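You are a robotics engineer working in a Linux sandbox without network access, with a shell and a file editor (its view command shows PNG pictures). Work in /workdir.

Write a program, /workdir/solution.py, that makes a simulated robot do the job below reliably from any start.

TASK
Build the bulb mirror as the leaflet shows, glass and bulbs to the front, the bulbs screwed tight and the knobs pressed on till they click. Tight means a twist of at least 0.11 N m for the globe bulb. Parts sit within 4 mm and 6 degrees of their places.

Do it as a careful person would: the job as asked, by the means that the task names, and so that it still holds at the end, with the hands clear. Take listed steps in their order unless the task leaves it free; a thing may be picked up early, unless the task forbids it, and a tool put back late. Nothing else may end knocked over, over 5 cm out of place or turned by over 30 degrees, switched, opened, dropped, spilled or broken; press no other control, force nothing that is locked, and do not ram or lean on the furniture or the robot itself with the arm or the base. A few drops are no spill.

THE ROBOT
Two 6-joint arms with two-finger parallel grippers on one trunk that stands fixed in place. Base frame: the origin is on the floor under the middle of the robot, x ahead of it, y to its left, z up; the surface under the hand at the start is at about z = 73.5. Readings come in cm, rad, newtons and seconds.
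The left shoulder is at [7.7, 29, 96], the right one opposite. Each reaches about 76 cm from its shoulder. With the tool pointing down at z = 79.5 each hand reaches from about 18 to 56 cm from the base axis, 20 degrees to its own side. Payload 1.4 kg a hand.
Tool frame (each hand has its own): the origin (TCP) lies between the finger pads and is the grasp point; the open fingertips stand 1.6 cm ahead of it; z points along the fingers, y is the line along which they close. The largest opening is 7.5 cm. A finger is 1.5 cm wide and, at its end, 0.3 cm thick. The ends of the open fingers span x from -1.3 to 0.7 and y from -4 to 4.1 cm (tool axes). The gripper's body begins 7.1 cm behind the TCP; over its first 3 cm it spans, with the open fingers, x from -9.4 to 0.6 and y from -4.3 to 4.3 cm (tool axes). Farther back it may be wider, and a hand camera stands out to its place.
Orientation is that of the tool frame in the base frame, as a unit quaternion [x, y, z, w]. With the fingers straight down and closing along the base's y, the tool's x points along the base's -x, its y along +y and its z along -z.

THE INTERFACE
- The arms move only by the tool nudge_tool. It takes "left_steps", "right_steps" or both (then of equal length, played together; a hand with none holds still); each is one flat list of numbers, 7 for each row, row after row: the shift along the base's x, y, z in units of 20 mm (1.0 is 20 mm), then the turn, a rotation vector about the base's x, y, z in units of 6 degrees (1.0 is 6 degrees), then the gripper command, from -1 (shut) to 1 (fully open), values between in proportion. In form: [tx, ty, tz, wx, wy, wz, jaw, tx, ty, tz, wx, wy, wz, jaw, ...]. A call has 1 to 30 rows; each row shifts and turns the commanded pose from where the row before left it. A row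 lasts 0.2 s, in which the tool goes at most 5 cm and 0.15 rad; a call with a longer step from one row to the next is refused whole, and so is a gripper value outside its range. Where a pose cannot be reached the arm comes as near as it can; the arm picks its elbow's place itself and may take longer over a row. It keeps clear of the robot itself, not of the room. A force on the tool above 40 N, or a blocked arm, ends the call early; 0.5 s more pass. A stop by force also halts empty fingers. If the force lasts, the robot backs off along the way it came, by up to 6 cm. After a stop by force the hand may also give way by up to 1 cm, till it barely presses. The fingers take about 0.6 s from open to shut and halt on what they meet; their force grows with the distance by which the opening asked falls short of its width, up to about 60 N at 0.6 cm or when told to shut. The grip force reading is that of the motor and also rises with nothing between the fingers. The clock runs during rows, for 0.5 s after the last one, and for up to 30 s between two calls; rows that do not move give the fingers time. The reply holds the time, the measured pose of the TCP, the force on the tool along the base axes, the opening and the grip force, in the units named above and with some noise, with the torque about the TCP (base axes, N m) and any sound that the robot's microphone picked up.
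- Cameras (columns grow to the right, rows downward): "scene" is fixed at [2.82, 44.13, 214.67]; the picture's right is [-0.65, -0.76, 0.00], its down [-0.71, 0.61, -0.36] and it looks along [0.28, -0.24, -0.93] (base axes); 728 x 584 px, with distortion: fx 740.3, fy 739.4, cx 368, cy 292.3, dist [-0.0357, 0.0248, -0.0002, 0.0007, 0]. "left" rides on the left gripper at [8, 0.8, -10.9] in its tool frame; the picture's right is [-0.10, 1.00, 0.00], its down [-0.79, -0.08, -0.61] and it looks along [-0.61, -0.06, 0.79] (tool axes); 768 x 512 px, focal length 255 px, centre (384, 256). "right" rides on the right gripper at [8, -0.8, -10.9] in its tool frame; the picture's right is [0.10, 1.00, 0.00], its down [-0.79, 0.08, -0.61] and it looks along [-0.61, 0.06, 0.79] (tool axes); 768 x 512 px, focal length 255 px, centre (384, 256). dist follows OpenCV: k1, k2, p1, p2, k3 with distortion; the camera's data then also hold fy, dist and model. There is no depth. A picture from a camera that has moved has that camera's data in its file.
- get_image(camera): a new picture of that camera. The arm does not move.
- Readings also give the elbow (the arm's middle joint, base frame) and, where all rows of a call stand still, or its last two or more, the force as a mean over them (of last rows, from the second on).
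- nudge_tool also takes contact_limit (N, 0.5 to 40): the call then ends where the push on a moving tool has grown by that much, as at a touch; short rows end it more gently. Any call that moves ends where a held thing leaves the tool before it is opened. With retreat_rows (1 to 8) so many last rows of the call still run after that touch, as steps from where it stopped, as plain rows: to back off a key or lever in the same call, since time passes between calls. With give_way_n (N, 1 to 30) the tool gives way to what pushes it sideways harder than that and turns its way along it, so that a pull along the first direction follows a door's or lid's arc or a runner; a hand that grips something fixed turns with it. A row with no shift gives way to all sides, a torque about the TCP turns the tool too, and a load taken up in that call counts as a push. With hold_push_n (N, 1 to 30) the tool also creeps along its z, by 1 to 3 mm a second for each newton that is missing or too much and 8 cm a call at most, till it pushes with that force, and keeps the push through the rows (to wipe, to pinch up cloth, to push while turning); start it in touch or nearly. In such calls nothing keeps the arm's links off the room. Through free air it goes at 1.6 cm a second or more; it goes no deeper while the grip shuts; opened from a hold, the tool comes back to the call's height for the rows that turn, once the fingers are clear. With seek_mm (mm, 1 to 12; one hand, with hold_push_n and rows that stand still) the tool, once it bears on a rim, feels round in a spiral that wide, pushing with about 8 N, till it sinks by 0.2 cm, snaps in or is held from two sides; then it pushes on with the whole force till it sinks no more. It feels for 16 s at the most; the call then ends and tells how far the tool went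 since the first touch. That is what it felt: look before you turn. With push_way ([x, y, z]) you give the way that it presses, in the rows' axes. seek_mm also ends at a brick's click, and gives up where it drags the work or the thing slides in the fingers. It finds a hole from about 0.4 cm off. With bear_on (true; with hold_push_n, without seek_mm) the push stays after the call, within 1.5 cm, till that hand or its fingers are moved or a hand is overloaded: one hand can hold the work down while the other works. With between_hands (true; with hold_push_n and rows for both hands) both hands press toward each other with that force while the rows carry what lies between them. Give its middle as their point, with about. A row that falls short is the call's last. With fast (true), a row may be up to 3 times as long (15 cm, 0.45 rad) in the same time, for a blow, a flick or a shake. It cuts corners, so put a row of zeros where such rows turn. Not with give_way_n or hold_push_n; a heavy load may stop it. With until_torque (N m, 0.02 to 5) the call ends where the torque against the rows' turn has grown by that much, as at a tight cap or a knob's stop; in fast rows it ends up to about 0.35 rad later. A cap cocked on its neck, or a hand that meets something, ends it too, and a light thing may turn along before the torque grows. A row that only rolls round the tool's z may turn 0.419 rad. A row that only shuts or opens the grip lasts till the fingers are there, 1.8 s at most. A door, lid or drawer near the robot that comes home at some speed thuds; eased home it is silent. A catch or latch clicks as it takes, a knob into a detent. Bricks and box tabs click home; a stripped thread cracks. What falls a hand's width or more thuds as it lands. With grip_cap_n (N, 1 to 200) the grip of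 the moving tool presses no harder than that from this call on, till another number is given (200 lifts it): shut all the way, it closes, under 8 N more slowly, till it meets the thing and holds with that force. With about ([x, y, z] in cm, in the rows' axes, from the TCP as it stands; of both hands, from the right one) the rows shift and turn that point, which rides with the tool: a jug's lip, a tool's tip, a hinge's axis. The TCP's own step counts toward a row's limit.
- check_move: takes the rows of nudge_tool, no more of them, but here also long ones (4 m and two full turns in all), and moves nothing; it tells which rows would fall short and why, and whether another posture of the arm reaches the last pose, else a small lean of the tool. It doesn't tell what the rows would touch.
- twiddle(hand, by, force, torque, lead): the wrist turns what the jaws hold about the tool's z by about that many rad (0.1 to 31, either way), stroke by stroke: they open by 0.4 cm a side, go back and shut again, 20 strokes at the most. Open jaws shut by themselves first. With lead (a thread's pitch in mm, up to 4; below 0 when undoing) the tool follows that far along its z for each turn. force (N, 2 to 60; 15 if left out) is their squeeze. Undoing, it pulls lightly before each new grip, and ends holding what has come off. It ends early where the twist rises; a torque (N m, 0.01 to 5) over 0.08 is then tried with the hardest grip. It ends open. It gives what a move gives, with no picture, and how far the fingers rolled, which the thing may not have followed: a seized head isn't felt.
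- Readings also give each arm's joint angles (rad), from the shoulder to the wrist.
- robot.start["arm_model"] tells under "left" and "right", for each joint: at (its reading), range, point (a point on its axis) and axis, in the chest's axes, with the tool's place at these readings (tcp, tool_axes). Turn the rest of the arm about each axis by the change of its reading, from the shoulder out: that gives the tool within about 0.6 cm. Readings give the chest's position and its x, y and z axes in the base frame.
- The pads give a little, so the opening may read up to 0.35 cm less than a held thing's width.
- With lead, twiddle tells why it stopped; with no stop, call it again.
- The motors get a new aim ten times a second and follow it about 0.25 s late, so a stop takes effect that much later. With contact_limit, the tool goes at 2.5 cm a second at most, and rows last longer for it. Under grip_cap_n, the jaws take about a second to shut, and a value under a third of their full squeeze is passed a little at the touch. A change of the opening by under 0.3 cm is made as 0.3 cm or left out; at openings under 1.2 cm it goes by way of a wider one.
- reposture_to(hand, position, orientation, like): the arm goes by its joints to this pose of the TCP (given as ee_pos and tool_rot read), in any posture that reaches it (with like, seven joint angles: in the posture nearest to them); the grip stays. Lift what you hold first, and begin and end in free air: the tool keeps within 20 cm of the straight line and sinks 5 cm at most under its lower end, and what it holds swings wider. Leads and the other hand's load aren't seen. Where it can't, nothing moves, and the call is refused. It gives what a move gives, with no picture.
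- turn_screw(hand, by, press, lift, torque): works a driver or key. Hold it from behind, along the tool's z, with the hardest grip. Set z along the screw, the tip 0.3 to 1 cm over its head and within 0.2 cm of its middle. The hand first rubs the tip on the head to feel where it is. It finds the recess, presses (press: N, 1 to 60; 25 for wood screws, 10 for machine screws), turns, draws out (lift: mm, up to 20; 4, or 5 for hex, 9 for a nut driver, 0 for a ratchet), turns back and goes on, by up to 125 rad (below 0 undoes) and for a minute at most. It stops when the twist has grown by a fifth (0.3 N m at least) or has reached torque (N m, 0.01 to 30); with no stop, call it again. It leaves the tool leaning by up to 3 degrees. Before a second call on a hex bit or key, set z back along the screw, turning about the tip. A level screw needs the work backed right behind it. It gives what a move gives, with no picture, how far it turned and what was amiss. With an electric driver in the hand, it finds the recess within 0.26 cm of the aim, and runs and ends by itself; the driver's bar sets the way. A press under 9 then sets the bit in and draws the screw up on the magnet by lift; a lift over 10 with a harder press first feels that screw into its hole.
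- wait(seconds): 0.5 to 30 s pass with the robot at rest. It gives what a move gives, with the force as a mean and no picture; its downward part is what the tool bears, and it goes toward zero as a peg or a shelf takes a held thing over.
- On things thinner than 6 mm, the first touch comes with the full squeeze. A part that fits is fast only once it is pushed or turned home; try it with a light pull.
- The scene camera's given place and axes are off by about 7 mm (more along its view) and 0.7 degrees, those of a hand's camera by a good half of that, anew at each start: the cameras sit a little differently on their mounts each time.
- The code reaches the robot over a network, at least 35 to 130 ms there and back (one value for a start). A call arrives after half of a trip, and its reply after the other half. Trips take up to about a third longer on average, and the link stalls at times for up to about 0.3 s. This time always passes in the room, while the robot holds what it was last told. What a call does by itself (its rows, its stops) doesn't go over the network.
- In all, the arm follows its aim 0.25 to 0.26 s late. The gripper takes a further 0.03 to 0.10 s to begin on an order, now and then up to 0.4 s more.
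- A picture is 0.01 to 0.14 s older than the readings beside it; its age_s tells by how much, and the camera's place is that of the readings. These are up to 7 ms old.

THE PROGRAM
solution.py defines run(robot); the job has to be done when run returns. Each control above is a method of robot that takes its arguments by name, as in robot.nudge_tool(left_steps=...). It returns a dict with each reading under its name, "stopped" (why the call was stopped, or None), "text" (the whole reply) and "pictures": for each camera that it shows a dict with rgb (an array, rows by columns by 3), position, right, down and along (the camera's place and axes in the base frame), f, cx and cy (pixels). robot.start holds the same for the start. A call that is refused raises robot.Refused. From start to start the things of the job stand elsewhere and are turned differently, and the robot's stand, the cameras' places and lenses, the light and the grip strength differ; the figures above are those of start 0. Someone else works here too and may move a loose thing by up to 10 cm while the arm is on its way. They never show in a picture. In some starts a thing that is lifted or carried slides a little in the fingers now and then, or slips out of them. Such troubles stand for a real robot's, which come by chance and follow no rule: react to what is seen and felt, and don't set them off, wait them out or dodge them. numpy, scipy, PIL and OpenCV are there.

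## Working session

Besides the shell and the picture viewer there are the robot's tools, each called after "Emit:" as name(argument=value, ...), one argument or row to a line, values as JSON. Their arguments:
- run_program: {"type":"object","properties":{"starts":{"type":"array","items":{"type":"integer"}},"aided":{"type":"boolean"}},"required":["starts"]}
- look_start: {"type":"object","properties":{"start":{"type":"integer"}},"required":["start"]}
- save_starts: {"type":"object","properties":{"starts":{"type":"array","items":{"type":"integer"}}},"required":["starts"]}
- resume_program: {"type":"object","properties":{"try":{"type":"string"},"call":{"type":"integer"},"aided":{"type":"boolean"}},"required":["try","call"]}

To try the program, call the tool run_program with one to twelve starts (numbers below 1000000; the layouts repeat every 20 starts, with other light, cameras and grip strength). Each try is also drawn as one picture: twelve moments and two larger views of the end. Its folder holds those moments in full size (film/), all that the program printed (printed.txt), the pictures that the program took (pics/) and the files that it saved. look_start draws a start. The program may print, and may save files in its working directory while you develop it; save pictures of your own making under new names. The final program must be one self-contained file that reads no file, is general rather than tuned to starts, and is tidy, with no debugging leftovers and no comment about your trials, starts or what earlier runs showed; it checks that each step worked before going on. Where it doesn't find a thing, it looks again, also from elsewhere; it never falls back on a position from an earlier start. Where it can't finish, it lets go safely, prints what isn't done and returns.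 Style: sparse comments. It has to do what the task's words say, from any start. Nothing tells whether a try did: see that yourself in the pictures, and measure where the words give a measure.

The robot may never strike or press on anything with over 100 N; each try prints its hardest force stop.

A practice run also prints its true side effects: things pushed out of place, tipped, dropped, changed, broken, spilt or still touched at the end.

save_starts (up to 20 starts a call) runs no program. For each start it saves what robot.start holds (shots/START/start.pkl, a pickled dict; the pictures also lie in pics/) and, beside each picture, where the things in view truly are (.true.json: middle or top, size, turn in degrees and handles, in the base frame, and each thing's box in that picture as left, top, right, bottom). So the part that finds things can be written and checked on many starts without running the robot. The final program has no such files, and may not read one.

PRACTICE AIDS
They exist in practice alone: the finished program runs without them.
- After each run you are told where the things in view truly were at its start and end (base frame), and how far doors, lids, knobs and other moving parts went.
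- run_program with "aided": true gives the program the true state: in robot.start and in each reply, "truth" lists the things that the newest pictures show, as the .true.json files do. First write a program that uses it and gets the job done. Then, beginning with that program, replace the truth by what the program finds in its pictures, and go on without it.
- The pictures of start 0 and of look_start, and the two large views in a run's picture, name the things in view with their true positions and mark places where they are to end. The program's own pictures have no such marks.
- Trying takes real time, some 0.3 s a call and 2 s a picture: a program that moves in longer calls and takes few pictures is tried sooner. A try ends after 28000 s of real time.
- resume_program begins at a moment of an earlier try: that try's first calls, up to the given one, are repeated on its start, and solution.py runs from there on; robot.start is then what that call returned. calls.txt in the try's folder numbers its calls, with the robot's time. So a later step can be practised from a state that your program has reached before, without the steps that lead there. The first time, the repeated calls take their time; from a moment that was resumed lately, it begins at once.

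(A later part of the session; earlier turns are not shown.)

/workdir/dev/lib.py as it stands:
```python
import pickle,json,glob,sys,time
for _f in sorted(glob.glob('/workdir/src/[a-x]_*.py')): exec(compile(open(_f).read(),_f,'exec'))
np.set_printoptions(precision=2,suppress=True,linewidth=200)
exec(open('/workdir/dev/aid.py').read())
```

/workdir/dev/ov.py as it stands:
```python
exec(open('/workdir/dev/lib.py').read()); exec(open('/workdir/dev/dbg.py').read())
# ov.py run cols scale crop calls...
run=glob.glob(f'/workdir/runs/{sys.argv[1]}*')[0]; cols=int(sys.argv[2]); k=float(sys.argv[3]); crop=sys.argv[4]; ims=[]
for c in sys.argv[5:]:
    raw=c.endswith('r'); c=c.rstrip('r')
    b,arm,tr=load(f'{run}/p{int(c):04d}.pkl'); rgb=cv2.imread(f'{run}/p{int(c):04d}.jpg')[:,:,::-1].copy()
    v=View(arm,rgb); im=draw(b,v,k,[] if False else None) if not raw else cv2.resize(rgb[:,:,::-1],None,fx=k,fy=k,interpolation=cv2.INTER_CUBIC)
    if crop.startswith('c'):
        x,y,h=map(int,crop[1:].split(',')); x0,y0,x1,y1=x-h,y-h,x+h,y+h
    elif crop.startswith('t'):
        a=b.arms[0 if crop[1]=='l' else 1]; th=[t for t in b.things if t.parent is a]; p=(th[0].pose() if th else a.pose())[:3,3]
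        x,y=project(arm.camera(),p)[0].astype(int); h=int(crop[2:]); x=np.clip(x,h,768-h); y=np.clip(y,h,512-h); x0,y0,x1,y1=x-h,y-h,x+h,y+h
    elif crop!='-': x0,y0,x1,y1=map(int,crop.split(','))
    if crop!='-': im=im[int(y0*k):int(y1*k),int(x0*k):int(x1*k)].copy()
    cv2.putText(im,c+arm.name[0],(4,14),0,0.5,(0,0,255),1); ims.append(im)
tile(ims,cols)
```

```bash
cd /workdir; cat dev/dbg.py; cat dev/bl.py; grep -n "LIMIT" dev/*.py | head
```

```text
import pickle,time,os
np.set_printoptions(precision=2,suppress=True,linewidth=200)
class Spy:
    """Counts calls and keeps the truth."""
    def __init__(s,robot):
        s.robot=robot; s.start=robot.start; s.Refused=robot.Refused; s.calls=0; s.pics=0; s.truth={}; s.note(robot.start); s.t0=time.time(); watchdog(s)
    def note(s,r):
        s.last=r.get('truth') or []
        for t in s.last: s.truth[(t['name'],round(t['centre'][0]),round(t['centre'][1]))]=t
    def __getattr__(s,name):
        f=getattr(s.robot,name)
        def call(**k):
            r=f(**k); s.calls+=1; s.note(r)
            with open('log.pkl','ab') as o: pickle.dump((s.calls,name,k,{a:b for a,b in r.items() if a not in('pictures','truth')}),o)
            if name!='get_image':
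                ex=[l for l in r['text'].split('\n') if l and not l.startswith(('time_s','left_','right_','chest','left joints','right joints','stops so far','hardest press','stopped in row'))]
                if ex or r['stopped']: print(f'   !{s.calls}',(r['stopped'] or '')[:90],' | '.join(ex)[:400])
            return r
        return call
def snap(rig,view,tag=''):
    s=rig.robot; s.pics+=1; b=rig.belief
    cv2.imwrite(f'p{s.calls:04d}.jpg',view.rgb[:,:,::-1],[1,97])
    P=b.P; b.P=None; blob=pickle.dumps((b,b.arms.index(view.arm),P.astype(np.float32) if os.environ.get('FULL') else None)); b.P=P
    open(f'p{s.calls:04d}.pkl','wb').write(blob)
def brief(m): return ' '.join(f"{t.kind[:2]}{x.score:.2f}/{x.surprise:.0f}/{x.doubt:.0f}" for t,x in m.items())
import sys,types,__main__
class Pk(pickle.Pickler):
    def reducer_override(s,o):
        if isinstance(o,type) and globals().get(o.__name__) is o and o.__module__==__name__: return (eval,('__import__("sys").DEVG["%s"]'%o.__name__,))
        return NotImplemented
    def persistent_id(s,o):
        if isinstance(o,Shape):
            return next((k for k in SHAPES if SHAPES[k] is o),'knob')
        if isinstance(o,(Spy,View)): return 'none'
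class Un(pickle.Unpickler):
    def persistent_load(s,k): return SHAPES.get(k)
sys.DEVG=globals()
def dump(o,f): Pk(open(f,'wb')).dump(o)
def load(f): return Un(open(f,'rb')).load()
def snap(rig,view):
    s=rig.robot; s.pics+=1; b=rig.belief
    cv2.imwrite(f'p{s.calls:04d}.jpg',view.rgb[:,:,::-1],[1,97])
    P=b.P; b.P=np.diag(P).copy(); dump((b,view.arm,s.last),f'p{s.calls:04d}.pkl'); b.P=P
def checkpoint(rig,tag=''):
    r=rig.reply; rig.reply=None; dump((rig,rig.robot.calls),f'c{rig.robot.calls:04d}.pkl'); rig.reply=r; print('checkpoint',tag,rig.robot.calls,'t',r['time_s'])
def restore(robot,run,call):
    rig,n=load(f'/workdir/runs/{run}/c{call:04d}.pkl'); rig.robot=Spy(robot); rig.robot.calls=n; rig.reply=robot.start; rig.sounds=[]
    for a in rig.belief.arms:
        off=norm(forward(a.side,a.q)[:3,3]-robot.start[a.name+'_ee_pos']); print('resume off',off); assert off<0.4
    return rig

def calls(run):
    f=open(__import__('glob').glob(f'/workdir/runs/{run}*')[0]+'/log.pkl','rb'); L=[]
    while 1:
        try: L.append(pickle.load(f))
        except EOFError: return L
import faulthandler,threading
LIMIT=1500
def watchdog(spy):
    def loop():
        last,t=-1,time.time()
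        while 1:
            time.sleep(5)
            if spy.calls!=last: last,t=spy.calls,time.time()
            if time.time()-t>300 or time.time()-spy.t0>LIMIT:
                print('WATCHDOG',spy.calls,flush=True); faulthandler.dump_traceback(open('hang.txt','w')); os._exit(3)
    threading.Thread(target=loop,daemon=True).start()
def at_picture(run,check,call,errors=True):
    """The rig of a checkpoint with the arms as they stood at a later picture."""
    run=__import__('glob').glob(f'/workdir/runs/{run}*')[0]
    s,n=load(f'{run}/c{check:04d}.pkl'); b,a,tr=load(f'{run}/p{call:04d}.pkl'); arm=s.belief.arms[b.arms.index(a)]
    for x,y in zip(s.belief.arms,b.arms):
        x.age(abs(x.q-y.q).max()); x.q,x.gap,x.way,x.cached=y.q,y.gap,y.way,None
    return s,View(arm,cv2.imread(f'{run}/p{call:04d}.jpg')[:,:,::-1].copy())
import sys,re
for r in sys.argv[1:]:
    print('==',r); out=''
    on=False
    for l in open(f'/workdir/runs/{r}/printed.txt'):
        w=l.replace('[',' ').replace(']',' ').split()
        if not w: continue
        if w[0]=='SEAT':
            on=w[2]=='bulb'
            if on: out+='\n'+w[1]+w[3][0]+' '
        if not on: continue
        if w[0]=='cap': out+='c'+w[1][1:]+' '
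        if w[0]=='near': out+='n(%s,%s) '%(w[3],w[4])
        if w[0]=='press': out+='%s:%s '%(w[5],w[-1])
        if w[0]=='first': out+='F%s '%w[5]
        if w[0]=='started': out+='S(%s,%s,%s) '%(w[3],w[4],w[5])
        if w[0]=='released': out+='R%s '%w[-1]
        if w[0]=='stroke' and w[4]=='False': out+='t%s '%w[3]
        if w[0]=='left': out+='L(%s,%s,%s) '%(w[3],w[4],w[5])
        if w[0]=='TROUBLE': out+='TROUBLE '+' '.join(w[2:7])+' '
        if w[:2]==['checkpoint','lined']: out+='\n    @%s '%w[3]
    print(out)
dev/dbg.py:58:LIMIT=1500
dev/dbg.py:65:            if time.time()-t>300 or time.time()-spy.t0>LIMIT:
dev/x5.py:1:LIMIT=420
dev/x6.py:1:LIMIT=2400
dev/x7.py:1:LIMIT=1500
dev/x8.py:1:LIMIT=600
dev/x9.py:1:LIMIT=900
dev/xf.py:1:LIMIT=2700
dev/xg.py:1:LIMIT=2400
```

```bash
cd /workdir; python dev/bl.py 026_start34 026_start40 | cut -c1-420; grep -n "look 87[0-9]\|look 86[0-9]" runs/026_start34/printed.txt | cut -c1-220; python dev/ov.py 026_start34 2 1 - 868 869 871 872
```

```text
== 026_start34

8r c.57 c.69 c.55 TROUBLE NoPlan('the bulb cannot be fitted c.53 c.47 c.56 n(0.02,0.03) 
    @464 1.32:0.4 0.97:0.9 0.59:0.9 0.48:4.1 F0.41 S(-0.1,-0.12,0.41) R0.9 t710 t716 L(-0.04,0.01,-0.1) 
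9r c.64 c.54 c.48 n(0.,0.06) 
    @584 1.29:-0.4 0.92:-2.2 0.72:3.2 F0.55 S(0.,-0.01,0.49) R0.1 t736 t737 L(-0.08,0.06,0.07) 
10r c.42 c.41 c.48 c.39 c.28 c.35 c.56 c.37 c.43 n(0.04,0.06) 
    @674 1.31:0.7 0.97:0.3 0.59:1.6 0.4:3.9 F0.24 S(-0.,-0.04,0.42) R1.2 t721 t722 L(0.09,0.08,-0.16) 
11r c.56 c.67 c.57 n(-0.05,0.15) n(0.01,0.02) 
    @749 1.26:1.4 0.9:0.1 0.67:0.5 0.25:0.9 0.09:5.6 c.61 c.72 c.6 n(0.03,0.03) 
    @774 1.26:-1.8 0.85:0.0 0.59:1.3 0.2:4.4 F0.22 S(0.03,-0.02,0.45) R0.9 t715 t716 L(0.09,0.06,-0.19) 
12r c.49 c.43 c.44 n(-0.11,-0.06) n(-0.04,0.06) 
    @859 1.08:1.0 0.85:1.0 0.47:0.7 0.17:0.8 -0.08:3.4 F-0.21 S(0.04,-0.12,0.36) R5.2 c.55 c.39 c.69 n(-0.,-0.16) n(-0.17,0.09) n(-0.08,0.13) n(0.02,0.) 
    @898 1.33:1.2 0.92:1.8 0.6:1.3 0.28:2.3 0.06:3.6 c.58 c.63 c.57 n(0.04,-0.01) 
    @924 1.2:-1.0 0.93:-1.1 0.6:-0.1 0.27:0.7 0.04:2.3 F-0.09 
== 026_start40

8r c.7 c.6 c.58 n(0.,-0.13) n(-0.12,0.14) n(0.15,-0.24) n(0.07,-0.01) 
    @443 1.1:0.9 0.81:1.5 0.54:4.4 F0.46 S(-0.07,0.05,0.53) R0.7 t715 t722 L(-0.01,0.06,-0.05) 
9r c.58 c.5 c.64 n(0.03,0.07) 
    @521 1.2:1.6 0.91:1.8 0.62:4.3 c.48 c.49 c.7 n(0.04,-0.08) 
    @545 1.23:1.2 0.87:2.4 0.64:5.9 F0.54 S(0.03,-0.04,0.5) R1.1 t718 t720 L(-0.03,0.05,-0.04) 
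10r c.63 c.65 c.65 n(-0.06,0.08) 
    @615 1.28:0.7 0.96:1.9 0.62:2.8 F0.48 S(-0.02,0.02,0.47) R0.9 t720 t721 L(0.06,0.06,-0.02) 
11r c.48 c.47 c.42 c.6 c.67 c.68 n(0.06,0.07) 
    @692 1.23:0.6 0.89:1.5 0.54:3.2 F0.45 S(0.02,-0.01,0.47) R0.3 t720 t722 L(0.01,0.07,-0.09) 
12r c.77 c.7 c.72 n(-0.09,-0.02) 
    @761 1.27:0.0 0.99:-0.6 0.63:-0.0 0.35:1.2 0.08:1.0 -0.07:0.9 F-0.29 S(0.04,-0.12,0.4) R0.0 c.56 c.52 c.68 n(0.,0.18) n(-0.04,0.04) 
    @799 1.4:1.5 0.92:1.6 0.65:1.9 0.41:2.7 0.1:3.3 cone c.41 c.47 c.68 c.48 c.65 n(0.05,0.06) 
    @831 1.32:1.1 0.98:1.4 0.62:0.4 0.33:2.9 c.72 c.53 c.72 n(-0.09,-0.01) 
    @856 1.17:-0.3 0.88:-0.4 0.49:0.5 0.14:-0.5 -0.03:1.3 F-0.13 S(-0.01,-0.03,0.41) R0.3 t720 t721 L(0.06,-0.1,0.57) 
13r c.76 c.73 c.66 
564:  look 868 r bu0.79/0/2 bu0.63/2/1 bu0.53/1/0 ba0.70/1/2 po0.67/2/1 kn0.91/1/1 pa0.91/2/1 kn0.84/1/1 po0.68/2/1 bu0.70/1/1 bu0.48/0/1 bu0.83/1/1 ra0.74/2/1
565:  look 869 l ra0.53/2/1 po0.58/1/1 po0.76/1/1 fr0.89/0/0 fi0.53/1/1 fi0.76/0/1 bu0.50/2/1
567:  look 871 r bu0.55/0/0 ba0.59/1/2 bu0.62/1/0 po0.46/2/2 po0.34/3/1 kn0.91/1/1 kn0.81/1/1 pa0.89/1/1 bu0.36/1/2 bu0.28/2/1 ra0.35/3/1 bu0.09/1/2 bu0.49/2/7
568:  look 872 l po0.10/1/1 po0.08/1/1 fr0.89/0/0 ra0.13/3/1 fi0.24/1/2 bu0.28/2/2 fi0.14/1/2
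570:  look 878 r ba0.80/2/3 fr0.82/1/1 kn0.89/0/2 kn0.87/0/1 pa0.89/1/2 po0.77/1/1 bu0.48/2/3 bu0.67/1/1 bu0.70/0/1 ra0.78/1/1
```

View /workdir/v/a.png

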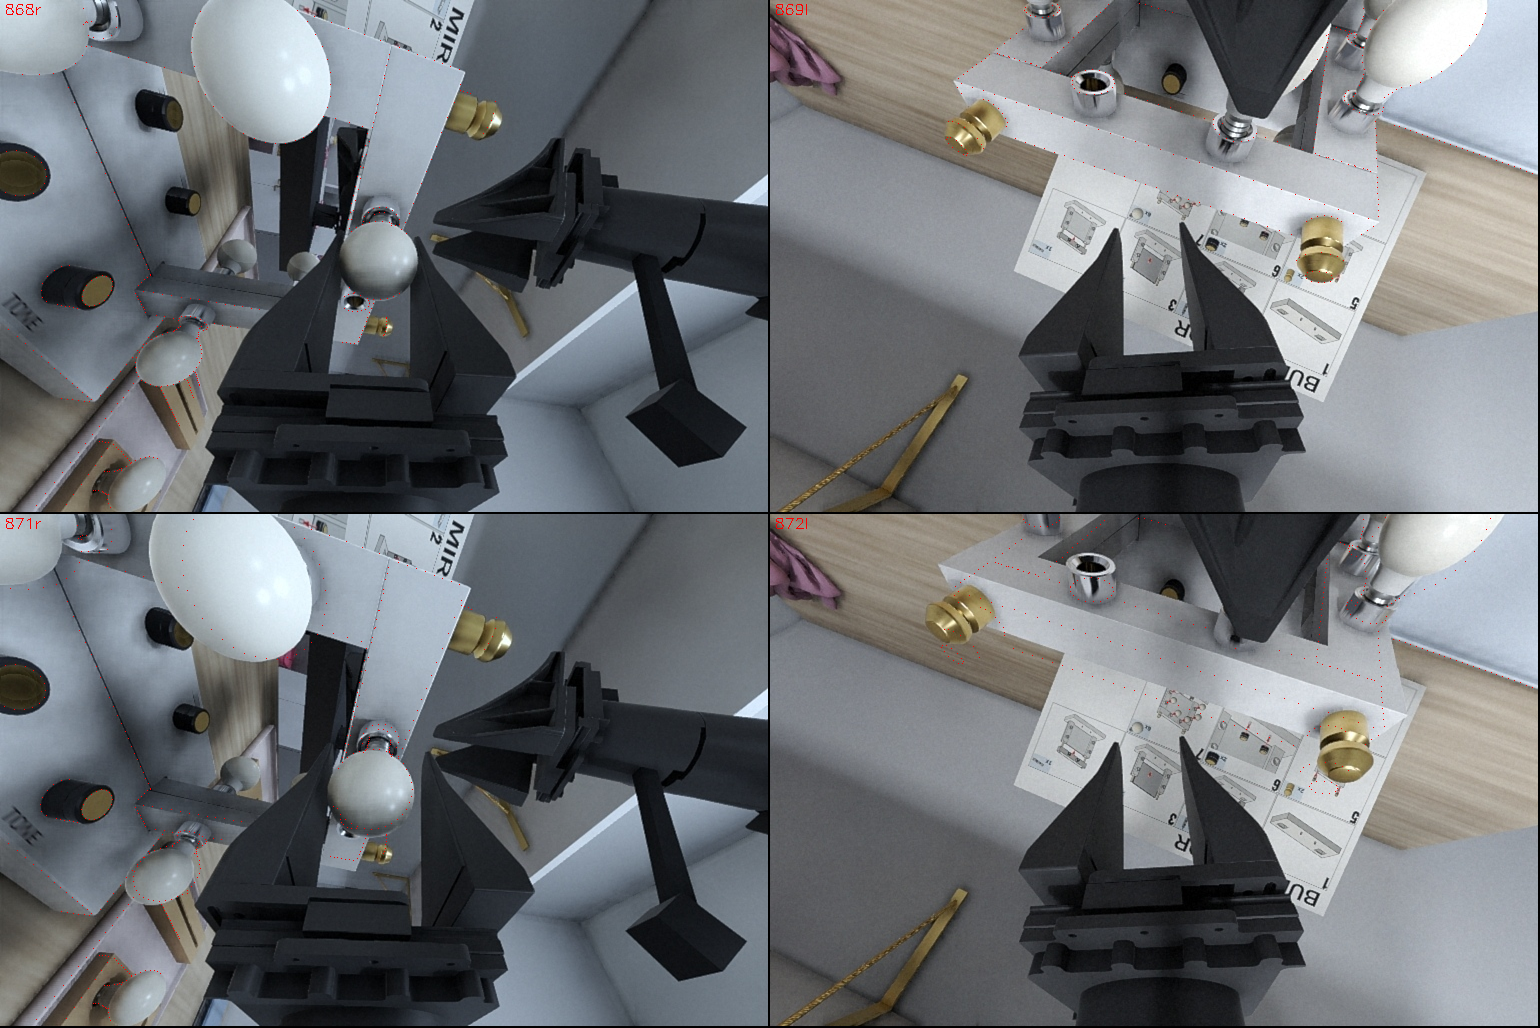

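```bash
cd /workdir; ls runs/026_start34 | grep -v "^p0\|^c0"; cat src/c_see.py
```

```text
calls.txt
film
film.png
hang.txt
log.pkl
pics
printed.txt
solution.py


# ---------------------------------------------------------------- pictures

FOCAL, CENTRE = 254.8, np.array([383.5, 255.5])


def nominal_mount(side):
    along = unit([-0.609, -0.06 * side, 0.791])
    right = unit([-0.0975 * side, 0.995, 0])
    right = unit(right - along * (along @ right))
    return frame(np.array([right, np.cross(along, right), along]).T, (8.02, 0.8 * side, -10.96))


def project(camera, points):
    local = (points - camera[:3, 3]) @ camera[:3, :3]
    return local[..., :2] / np.maximum(local[..., 2:], 0.5) * FOCAL + CENTRE, local[..., 2]


def sample(image, uv):
    count = uv.size // 2
    flat = np.zeros((count // 1000 + 1) * 2000, np.float32)
    flat[:uv.size] = uv.ravel()
    out = cv2.remap(image, flat.reshape(-1, 1000, 2), None, cv2.INTER_LINEAR, borderMode=cv2.BORDER_REPLICATE)
    return out.reshape((-1,) + image.shape[2:])[:count].reshape(uv.shape[:-1] + image.shape[2:])


def hand_mask(mount, gap):
    mask = np.zeros((512, 768), np.uint8)
    tip = [(0.7, 0, 1.6), (0.7, 0.3, 1.6), (-1.3, 0, 1.6), (0.7, 0.67, -1.4), (0.7, 0, -1.4), (-3.2, 0, -1.4)]
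    root = tip[3:] + [(0.7, 2.4, -5.1), (0.7, 2.5, -7.3), (0.7, 0, -7.3), (-8, 0, -6)]
    body = [(0.9, 4.5, -6.5), (0.9, 4.5, -10), (-2, 3, -16), (0.9, -4.5, -6.5), (0.9, -4.5, -10), (-2, -3, -16)]
    hulls = [(np.array(part) + Y * gap / 2) * (1, sign, 1) for part in (tip, root) for sign in (-1, 1)]
    for hull in hulls + [np.array(body)]:
        cv2.fillConvexPoly(mask, cv2.convexHull(project(mount, hull)[0].astype(np.int32)), 255)
    mask = cv2.dilate(mask, np.ones((7, 7)))
    mask[:3] = mask[-3:] = mask[:, :3] = mask[:, -3:] = 255
    return mask


def blocked(eye, points, boxes, pad):
    """Which points lie behind one of the boxes (rows: rotation, centre, half size, rounding)."""
    R, centre, half, rounding = boxes[:, :9].reshape(-1, 3, 3), boxes[:, 9:12], boxes[:, 12:15], boxes[:, 15]
    length = norm(points - eye)
    ray = unit(points - eye) @ R + 1e-9
    start = (eye - centre)[:, None] @ R
    reach = (half + (rounding + pad)[:, None])[:, None]
    a, b = (-reach - start) / ray, (reach - start) / ray
    enter, leave = np.minimum(a, b).max(2), np.maximum(a, b).min(2)
    nearest = start - ray * (ray * start).sum(2, keepdims=True)
    inside = norm(nearest) < (norm(half) + rounding + pad)[:, None]
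    deep = np.where(half.any(1)[:, None], enter, -(ray * start).sum(2) - 0.5 * rounding[:, None])
    return (inside & (enter < leave) & (leave > 0) & (deep < length - np.maximum(0.1, 4 * pad)[:, None])).any(0)


class View:
    """One picture of a hand camera."""

    def __init__(self, arm, rgb):
        self.arm, self.rgb, self.camera, self.matches = arm, rgb, None, {}
        self.image = cv2.GaussianBlur(np.sqrt(rgb.astype(np.float32) + 8) * 16, (0, 0), 0.6)
        self.mask = hand_mask(arm.mount, arm.gap)
        self.fields, self.tints = {}, None

    def tint(self, index):
        """How white, how warm or how dark each pixel is, whatever the light."""
        if self.tints is None:
            r, g, b = cv2.split(np.log(cv2.GaussianBlur(self.rgb.astype(np.float32), (0, 0), 0.9) + 12))
            self.tints = np.min([r, g, b], 0), (r + g) / 2 - b, cv2.dilate(-np.max([r, g, b], 0), np.ones((3, 3)))
        return self.tints[index]

    def field(self, blur):
        """Edge strength and doubled edge angle, as a vector for each pixel."""
        if not self.fields:
            grey = self.image.mean(2, keepdims=True)
            image = grey + 2 * (self.image - grey)
            gx, gy = (cv2.Sobel(image, -1, *d) / 8 for d in ((1, 0), (0, 1)))
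            v = np.stack([(gx * gx - gy * gy).mean(2), 2 * (gx * gy).mean(2)], 2)
            self.fields[0] = v / (norm(v) + 30)[..., None]
        if blur not in self.fields:
            self.fields[blur] = cv2.GaussianBlur(self.fields[0], (0, 0), blur)
        return self.fields[blur]

    def peaks(self, uv, normal, reach):
        """Offsets and strengths of the image's edges along the normals."""
        s = np.arange(-reach - 1, reach + 1.01, 0.5)
        along = normal[:, ::-1] * (-1, 1)
        spots = uv[:, None, None] + s[:, None, None] * normal[:, None, None]
        profile = sample(self.image, spots + np.arange(-1.5, 2)[:, None] * along[:, None, None]).mean(2)
        step = profile[:, 2:] - profile[:, :-2]
        grey = step.mean(2)
        size = np.sqrt(grey ** 2 + 4 * ((step - grey[..., None]) ** 2).mean(2))
        a, b, c = size[:, :-2], size[:, 1:-1], size[:, 2:]
        strength = b * ((b >= a) & (b > c))
        offset = s[2:-2] + np.clip(0.25 * (a - c) / np.minimum(a - 2 * b + c, -1e-6), -0.3, 0.3)
        best = np.argsort(-strength, 1)[:, :4]
        strength = np.take_along_axis(strength, best, 1)
        return np.take_along_axis(offset, best, 1), strength ** 2 / (strength ** 2 + 30)


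class Outline:
    """The edges of a shape as a camera, given in the shape's frame, should see them."""

    def __init__(self, rows, camera):
        P = rows[:, :3]
        self.uv, depth = project(camera, P)
        self.normal = unit((np.cross(P - camera[:3, 3], rows[:, 3:6]) @ camera[:3, :3])[:, :2])
        slope = (self.uv - CENTRE) / FOCAL
        pull = (camera[:3, :2].T - slope[:, :, None] * camera[:3, 2]) * (FOCAL / depth)[:, None, None]
        self.flow = np.concatenate([pull, np.cross(P[:, None], pull)], 2)
        self.J = (self.normal[:, :, None] * self.flow).sum(1)
        pixels = norm(project(camera, P + rows[:, 3:6] * rows[:, 7:8])[0] - self.uv)
        group = rows[:, 8].astype(int)
        # Points of one edge share their errors, so an edge counts as few measurements.
        length = np.bincount(group, pixels)[group] + 1e-9
        self.count = rows[:, 6] * pixels / length * 3 * length / (length + 25)
        self.weight = rows[:, 6] * pixels / np.sqrt(1 + length / 40)
        self.noise = 0.4 ** 2 + (0.02 * FOCAL / depth) ** 2


def coarse_guesses(view, outline, root, rng):
    """Twists, in units of the prior's root, that put the outline on edges of the picture."""
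    pick = rng.choice(len(outline.uv), 90, p=outline.weight / outline.weight.sum())
    flow, (nx, ny) = outline.flow[pick] @ root, outline.normal[pick].T
    doubled = np.stack([nx * nx - ny * ny, 2 * nx * ny], 1)
    scale = np.sqrt((flow ** 2).sum(1).mean(0))
    wide = norm(scale) > 10
    guesses = rng.normal(size=(8000 if wide else 2500, 6)) * 1.25
    for blur, keep in ((6.0, 120), (4.0, 80)) * int(wide) + ((3.0, 60), (2.0, 40), (1.2, 40)):
        spots = outline.uv[pick] + (flow @ guesses.T).transpose(2, 0, 1)
        score = (sample(view.field(blur), spots) * doubled).sum(2).mean(1)
        best = guesses[np.argsort(-score * np.exp(-0.012 * (guesses ** 2).sum(1)))[:keep]]
        guesses = np.repeat(best, 25, 0) + rng.normal(size=(keep * 25, 6)) * np.minimum(0.6 * blur / scale, 0.5)
    chosen = []
    for guess in best:
        if all(norm((guess - other) * scale) > 4 for other in chosen):
            chosen.append(guess)
    return chosen[:4]


def refine(view, rows, camera, root, guess, widths):
    """Fits the edges from one guess; gives the score, the twist and the picture's information on it."""
    for width in widths:
        outline = Outline(rows, inv(exp6(root @ guess)) @ camera)
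        offset, strength = view.peaks(outline.uv, outline.normal, np.ceil(2.2 * width))
        J, start, index = outline.J @ root, guess, np.arange(len(rows))
        for sigma in width * np.array([1, 0.85, 0.7, 0.6]):
            fit = strength * np.exp(-0.5 * ((offset - (J @ (guess - start))[:, None]) / sigma) ** 2)
            best = fit.argmax(1)
            trust, target = fit[index, best], offset[index, best] + J @ start
            w = trust * outline.count / outline.noise
            guess = np.linalg.solve(J.T @ (J * w[:, None]) + np.eye(6), J.T @ (w * target))
    evidence = outline.J.T @ (w * target)
    score = trust @ outline.weight / outline.weight.sum()
    return score, guess, outline.J.T @ (outline.J * w[:, None]), evidence


# ---------------------------------------------------------------- what is known

class Thing:
    """A part or tray, placed in the frame of a hand, of another thing or of the robot's base."""

    def __init__(self, kind, shape=None):
        self.kind, self.shape = kind, shape or SHAPES[kind]
        self.parent, self.local, self.origin, self.slot, self.known = None, EYE, EYE, None, False

    def pose(self):
        return self.local if self.parent is None else self.parent.pose() @ self.local

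    def jacobian(self, size):
        H = np.zeros((6, size)) if self.parent is None else self.parent.jacobian(size)
        H[:, self.slot] += adjoint(self.pose())
        return H

    def correct(self, d):
        self.local = self.local @ exp6(d)

    def boxes(self, T=None):
        T, solids = self.pose() if T is None else T, self.shape.solids
        return np.c_[np.tile(T[:3, :3].ravel(), (len(solids), 1)), apply(T, solids[:, :3]), solids[:, 3:]]


class Belief:
    """One Kalman filter over the errors of both arms and the poses of all things."""

    def __init__(self):
        self.P, self.arms, self.things = np.zeros((0, 0)), [], []
        self.rng = np.random.default_rng(1)

    def enrol(self, member, sigma):
        size = len(self.P)
        member.slot = slice(size, size + len(sigma))
        self.P = np.pad(self.P, (0, len(sigma)))
        self.P[member.slot, member.slot] = np.diag(np.square(sigma))

    def add(self, kind, shape=None):
        thing = Thing(kind, shape)
        self.enrol(thing, np.zeros(6))
        self.things.append(thing)
        return thing

    def put(self, thing, parent, local, sigma, about=None):
        """Forgets where the thing was; sigma is in the axes of about, a frame of the parent."""
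        thing.parent, thing.local, thing.known = parent, local, True
        self.P[thing.slot] = self.P[:, thing.slot] = 0
        self.loosen(thing, sigma, about)

    def loosen(self, thing, sigma, about=None):
        A = adjoint(inv(thing.local) @ (move(thing.local[:3, 3]) if about is None else about)) * sigma
        self.P[thing.slot, thing.slot] += A @ A.T

    def loosen_together(self, things, sigma, about):
        """Allows for things with one parent having moved as one."""
        A = np.zeros((len(self.P), 6))
        for thing in things:
            A[thing.slot] = adjoint(inv(thing.local) @ about) * sigma
        self.P += A @ A.T

    def soften(self, share):
        """Takes back some certainty about the arms and about what lies on the table."""
        for arm in self.arms:
            self.P[arm.slot, arm.slot] += np.diag((share * arm.sigma) ** 2)
        for thing in self.things:
            if thing.known and thing.parent is None:
                self.loosen(thing, share * spread((2, 2, 0.2), (0.5, 0.5, 4)))

    def adopt(self, thing, parent):
        """From now on a thing moves with what it lies on."""
        thing.parent, thing.local = parent, inv(parent.pose()) @ thing.pose()
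        A = adjoint(inv(thing.local))
        self.P[thing.slot] -= A @ self.P[parent.slot]
        self.P[:, thing.slot] -= self.P[:, parent.slot] @ A.T

    def respin(self, thing, twin):
        """Swaps a thing's pose for one that looks the same."""
        A = adjoint(inv(twin))
        thing.local = thing.local @ twin
        self.P[thing.slot] = A @ self.P[thing.slot]
        self.P[:, thing.slot] = self.P[:, thing.slot] @ A.T

    def doubt(self, thing, other, point):
        """Covariance of a point of a thing against another thing or a hand."""
        H = thing.jacobian(len(self.P)) - other.jacobian(len(self.P))
        H = H[:3] + np.cross(H[3:].T, point).T
        return H @ self.P @ H.T

    def relative(self, thing, arm):
        """How the state moves the thing against the arm's camera, in the thing's frame."""
        size = len(self.P)
        return adjoint(inv(thing.pose())) @ (thing.jacobian(size) - arm.camera_jacobian(size))

    def update(self, H, information, evidence):
        PH = self.P @ H.T
        gain = PH @ np.linalg.inv(np.eye(len(H)) + information @ H @ PH)
        step = gain @ evidence
        self.P -= gain @ information @ PH.T
        self.P = (self.P + self.P.T) / 2
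        for member in self.arms + self.things:
            member.correct(step[member.slot])

    def visible(self, view, thing):
        arm, T = view.arm, thing.pose()
        camera = arm.camera()
        eye = camera[:3, 3]
        rows = thing.shape.edges(apply(inv(T), eye))
        points = apply(T, rows[:, :3])
        uv, depth = project(camera, points)
        keep = (depth > 2) & (depth < 70) & (abs(uv - CENTRE) < CENTRE - 3).all(1)
        if thing.kind == 'fingers':
            return rows[keep]
        keep &= (sample(view.mask, uv) == 0) & (points[:, 2] > TABLE + TRAY_FLOOR + 0.25)
        if keep.any():
            parts = [(t.boxes(), -0.12 if t is thing else -0.08 if t.parent is thing or t is thing.parent else 0.08)
                     for t in self.things if t.known]
            parts += [(other.blinds(), 0.15) for other in self.arms if other is not arm]
            pad = np.concatenate([np.full(len(boxes), pad) for boxes, pad in parts])
            keep[keep] = ~blocked(eye, points[keep], np.vstack([boxes for boxes, _ in parts]), pad)
        return rows[keep]

    def match(self, view, thing, below=np.inf):
        """Best fit of a thing, or of its lower part, in a picture; None where too little of it is in view."""
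        rows = self.visible(view, thing)
        rows = rows[rows[:, 2] < below]
        if len(rows) < 10:
            return None
        camera = inv(thing.pose()) @ view.arm.camera()
        outline = Outline(rows, camera)
        if outline.weight.sum() < 18:
            return None
        H = self.relative(thing, view.arm)
        S = H @ self.P @ H.T + np.diag(spread(0.003, 0.01) ** 2)
        L = np.linalg.cholesky(S)
        flow = outline.flow.reshape(-1, 6) @ L
        root = L @ np.linalg.eigh(flow.T @ flow)[1]
        doubt = np.sqrt((flow ** 2).sum(1).mean())
        guesses = [np.zeros(6)] + (coarse_guesses(view, outline, root, self.rng) if doubt > 1.3 else [])
        fits = [refine(view, rows, camera, root, guess, (2.6, 1.6)) for guess in guesses]
        score, guess, information, evidence = max(fits, key=lambda f: f[0] * np.exp(-0.008 * f[1] @ f[1]))
        return Match(score, norm(guess), doubt, outline.weight.sum(), root @ guess, (H, information, evidence))

    def distinctness(self, view, thing):
        """How many times its doubt a thing lies from the nearest of its kind."""
        place = thing.pose()[:3, 3]
        doubt = np.linalg.inv(self.doubt(thing, view.arm, place) + 0.01 * np.eye(3))
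        gaps = [t.pose()[:3, 3] - place for t in self.things if t.known and t.kind == thing.kind and t is not thing]
        return np.sqrt(min([gap @ doubt @ gap for gap in gaps], default=999))

    def observe(self, view, things=None):
        """Corrects the belief by a picture, beginning with the things least in doubt; gives each thing's match."""
        eye, matches = view.arm.camera()[:3, 3], {}
        things = [t for t in things or self.things if t.known and norm(t.pose()[:3, 3] - eye) < 65]
        things.sort(key=lambda t: np.trace(self.doubt(t, view.arm, t.pose()[:3, 3])) + 0.05 / (1 + len(t.shape.probes)))
        for strict in (True, False):
            for thing in things:
                found = matches.get(thing)
                if (not found.good and found.doubt > 4) if found else self.distinctness(view, thing) > 4.5 + 3 * strict:
                    found = self.match(view, thing)
                    if found:
                        found.good &= not strict or found.doubt < 4 or found.score > 0.6 and found.size > 60
                        matches[thing] = found
                    if found and found.good:
                        self.update(*found.measurement)
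        view.camera = view.arm.camera()
        return matches


class Match:
    def __init__(self, score, surprise, doubt, size, twist, measurement):
        self.score, self.surprise, self.doubt, self.size = score, surprise, doubt, size
        self.twist, self.measurement = twist, measurement
        self.good = score > 0.4 + min(doubt, 20) / 150 and surprise < 5.5
```

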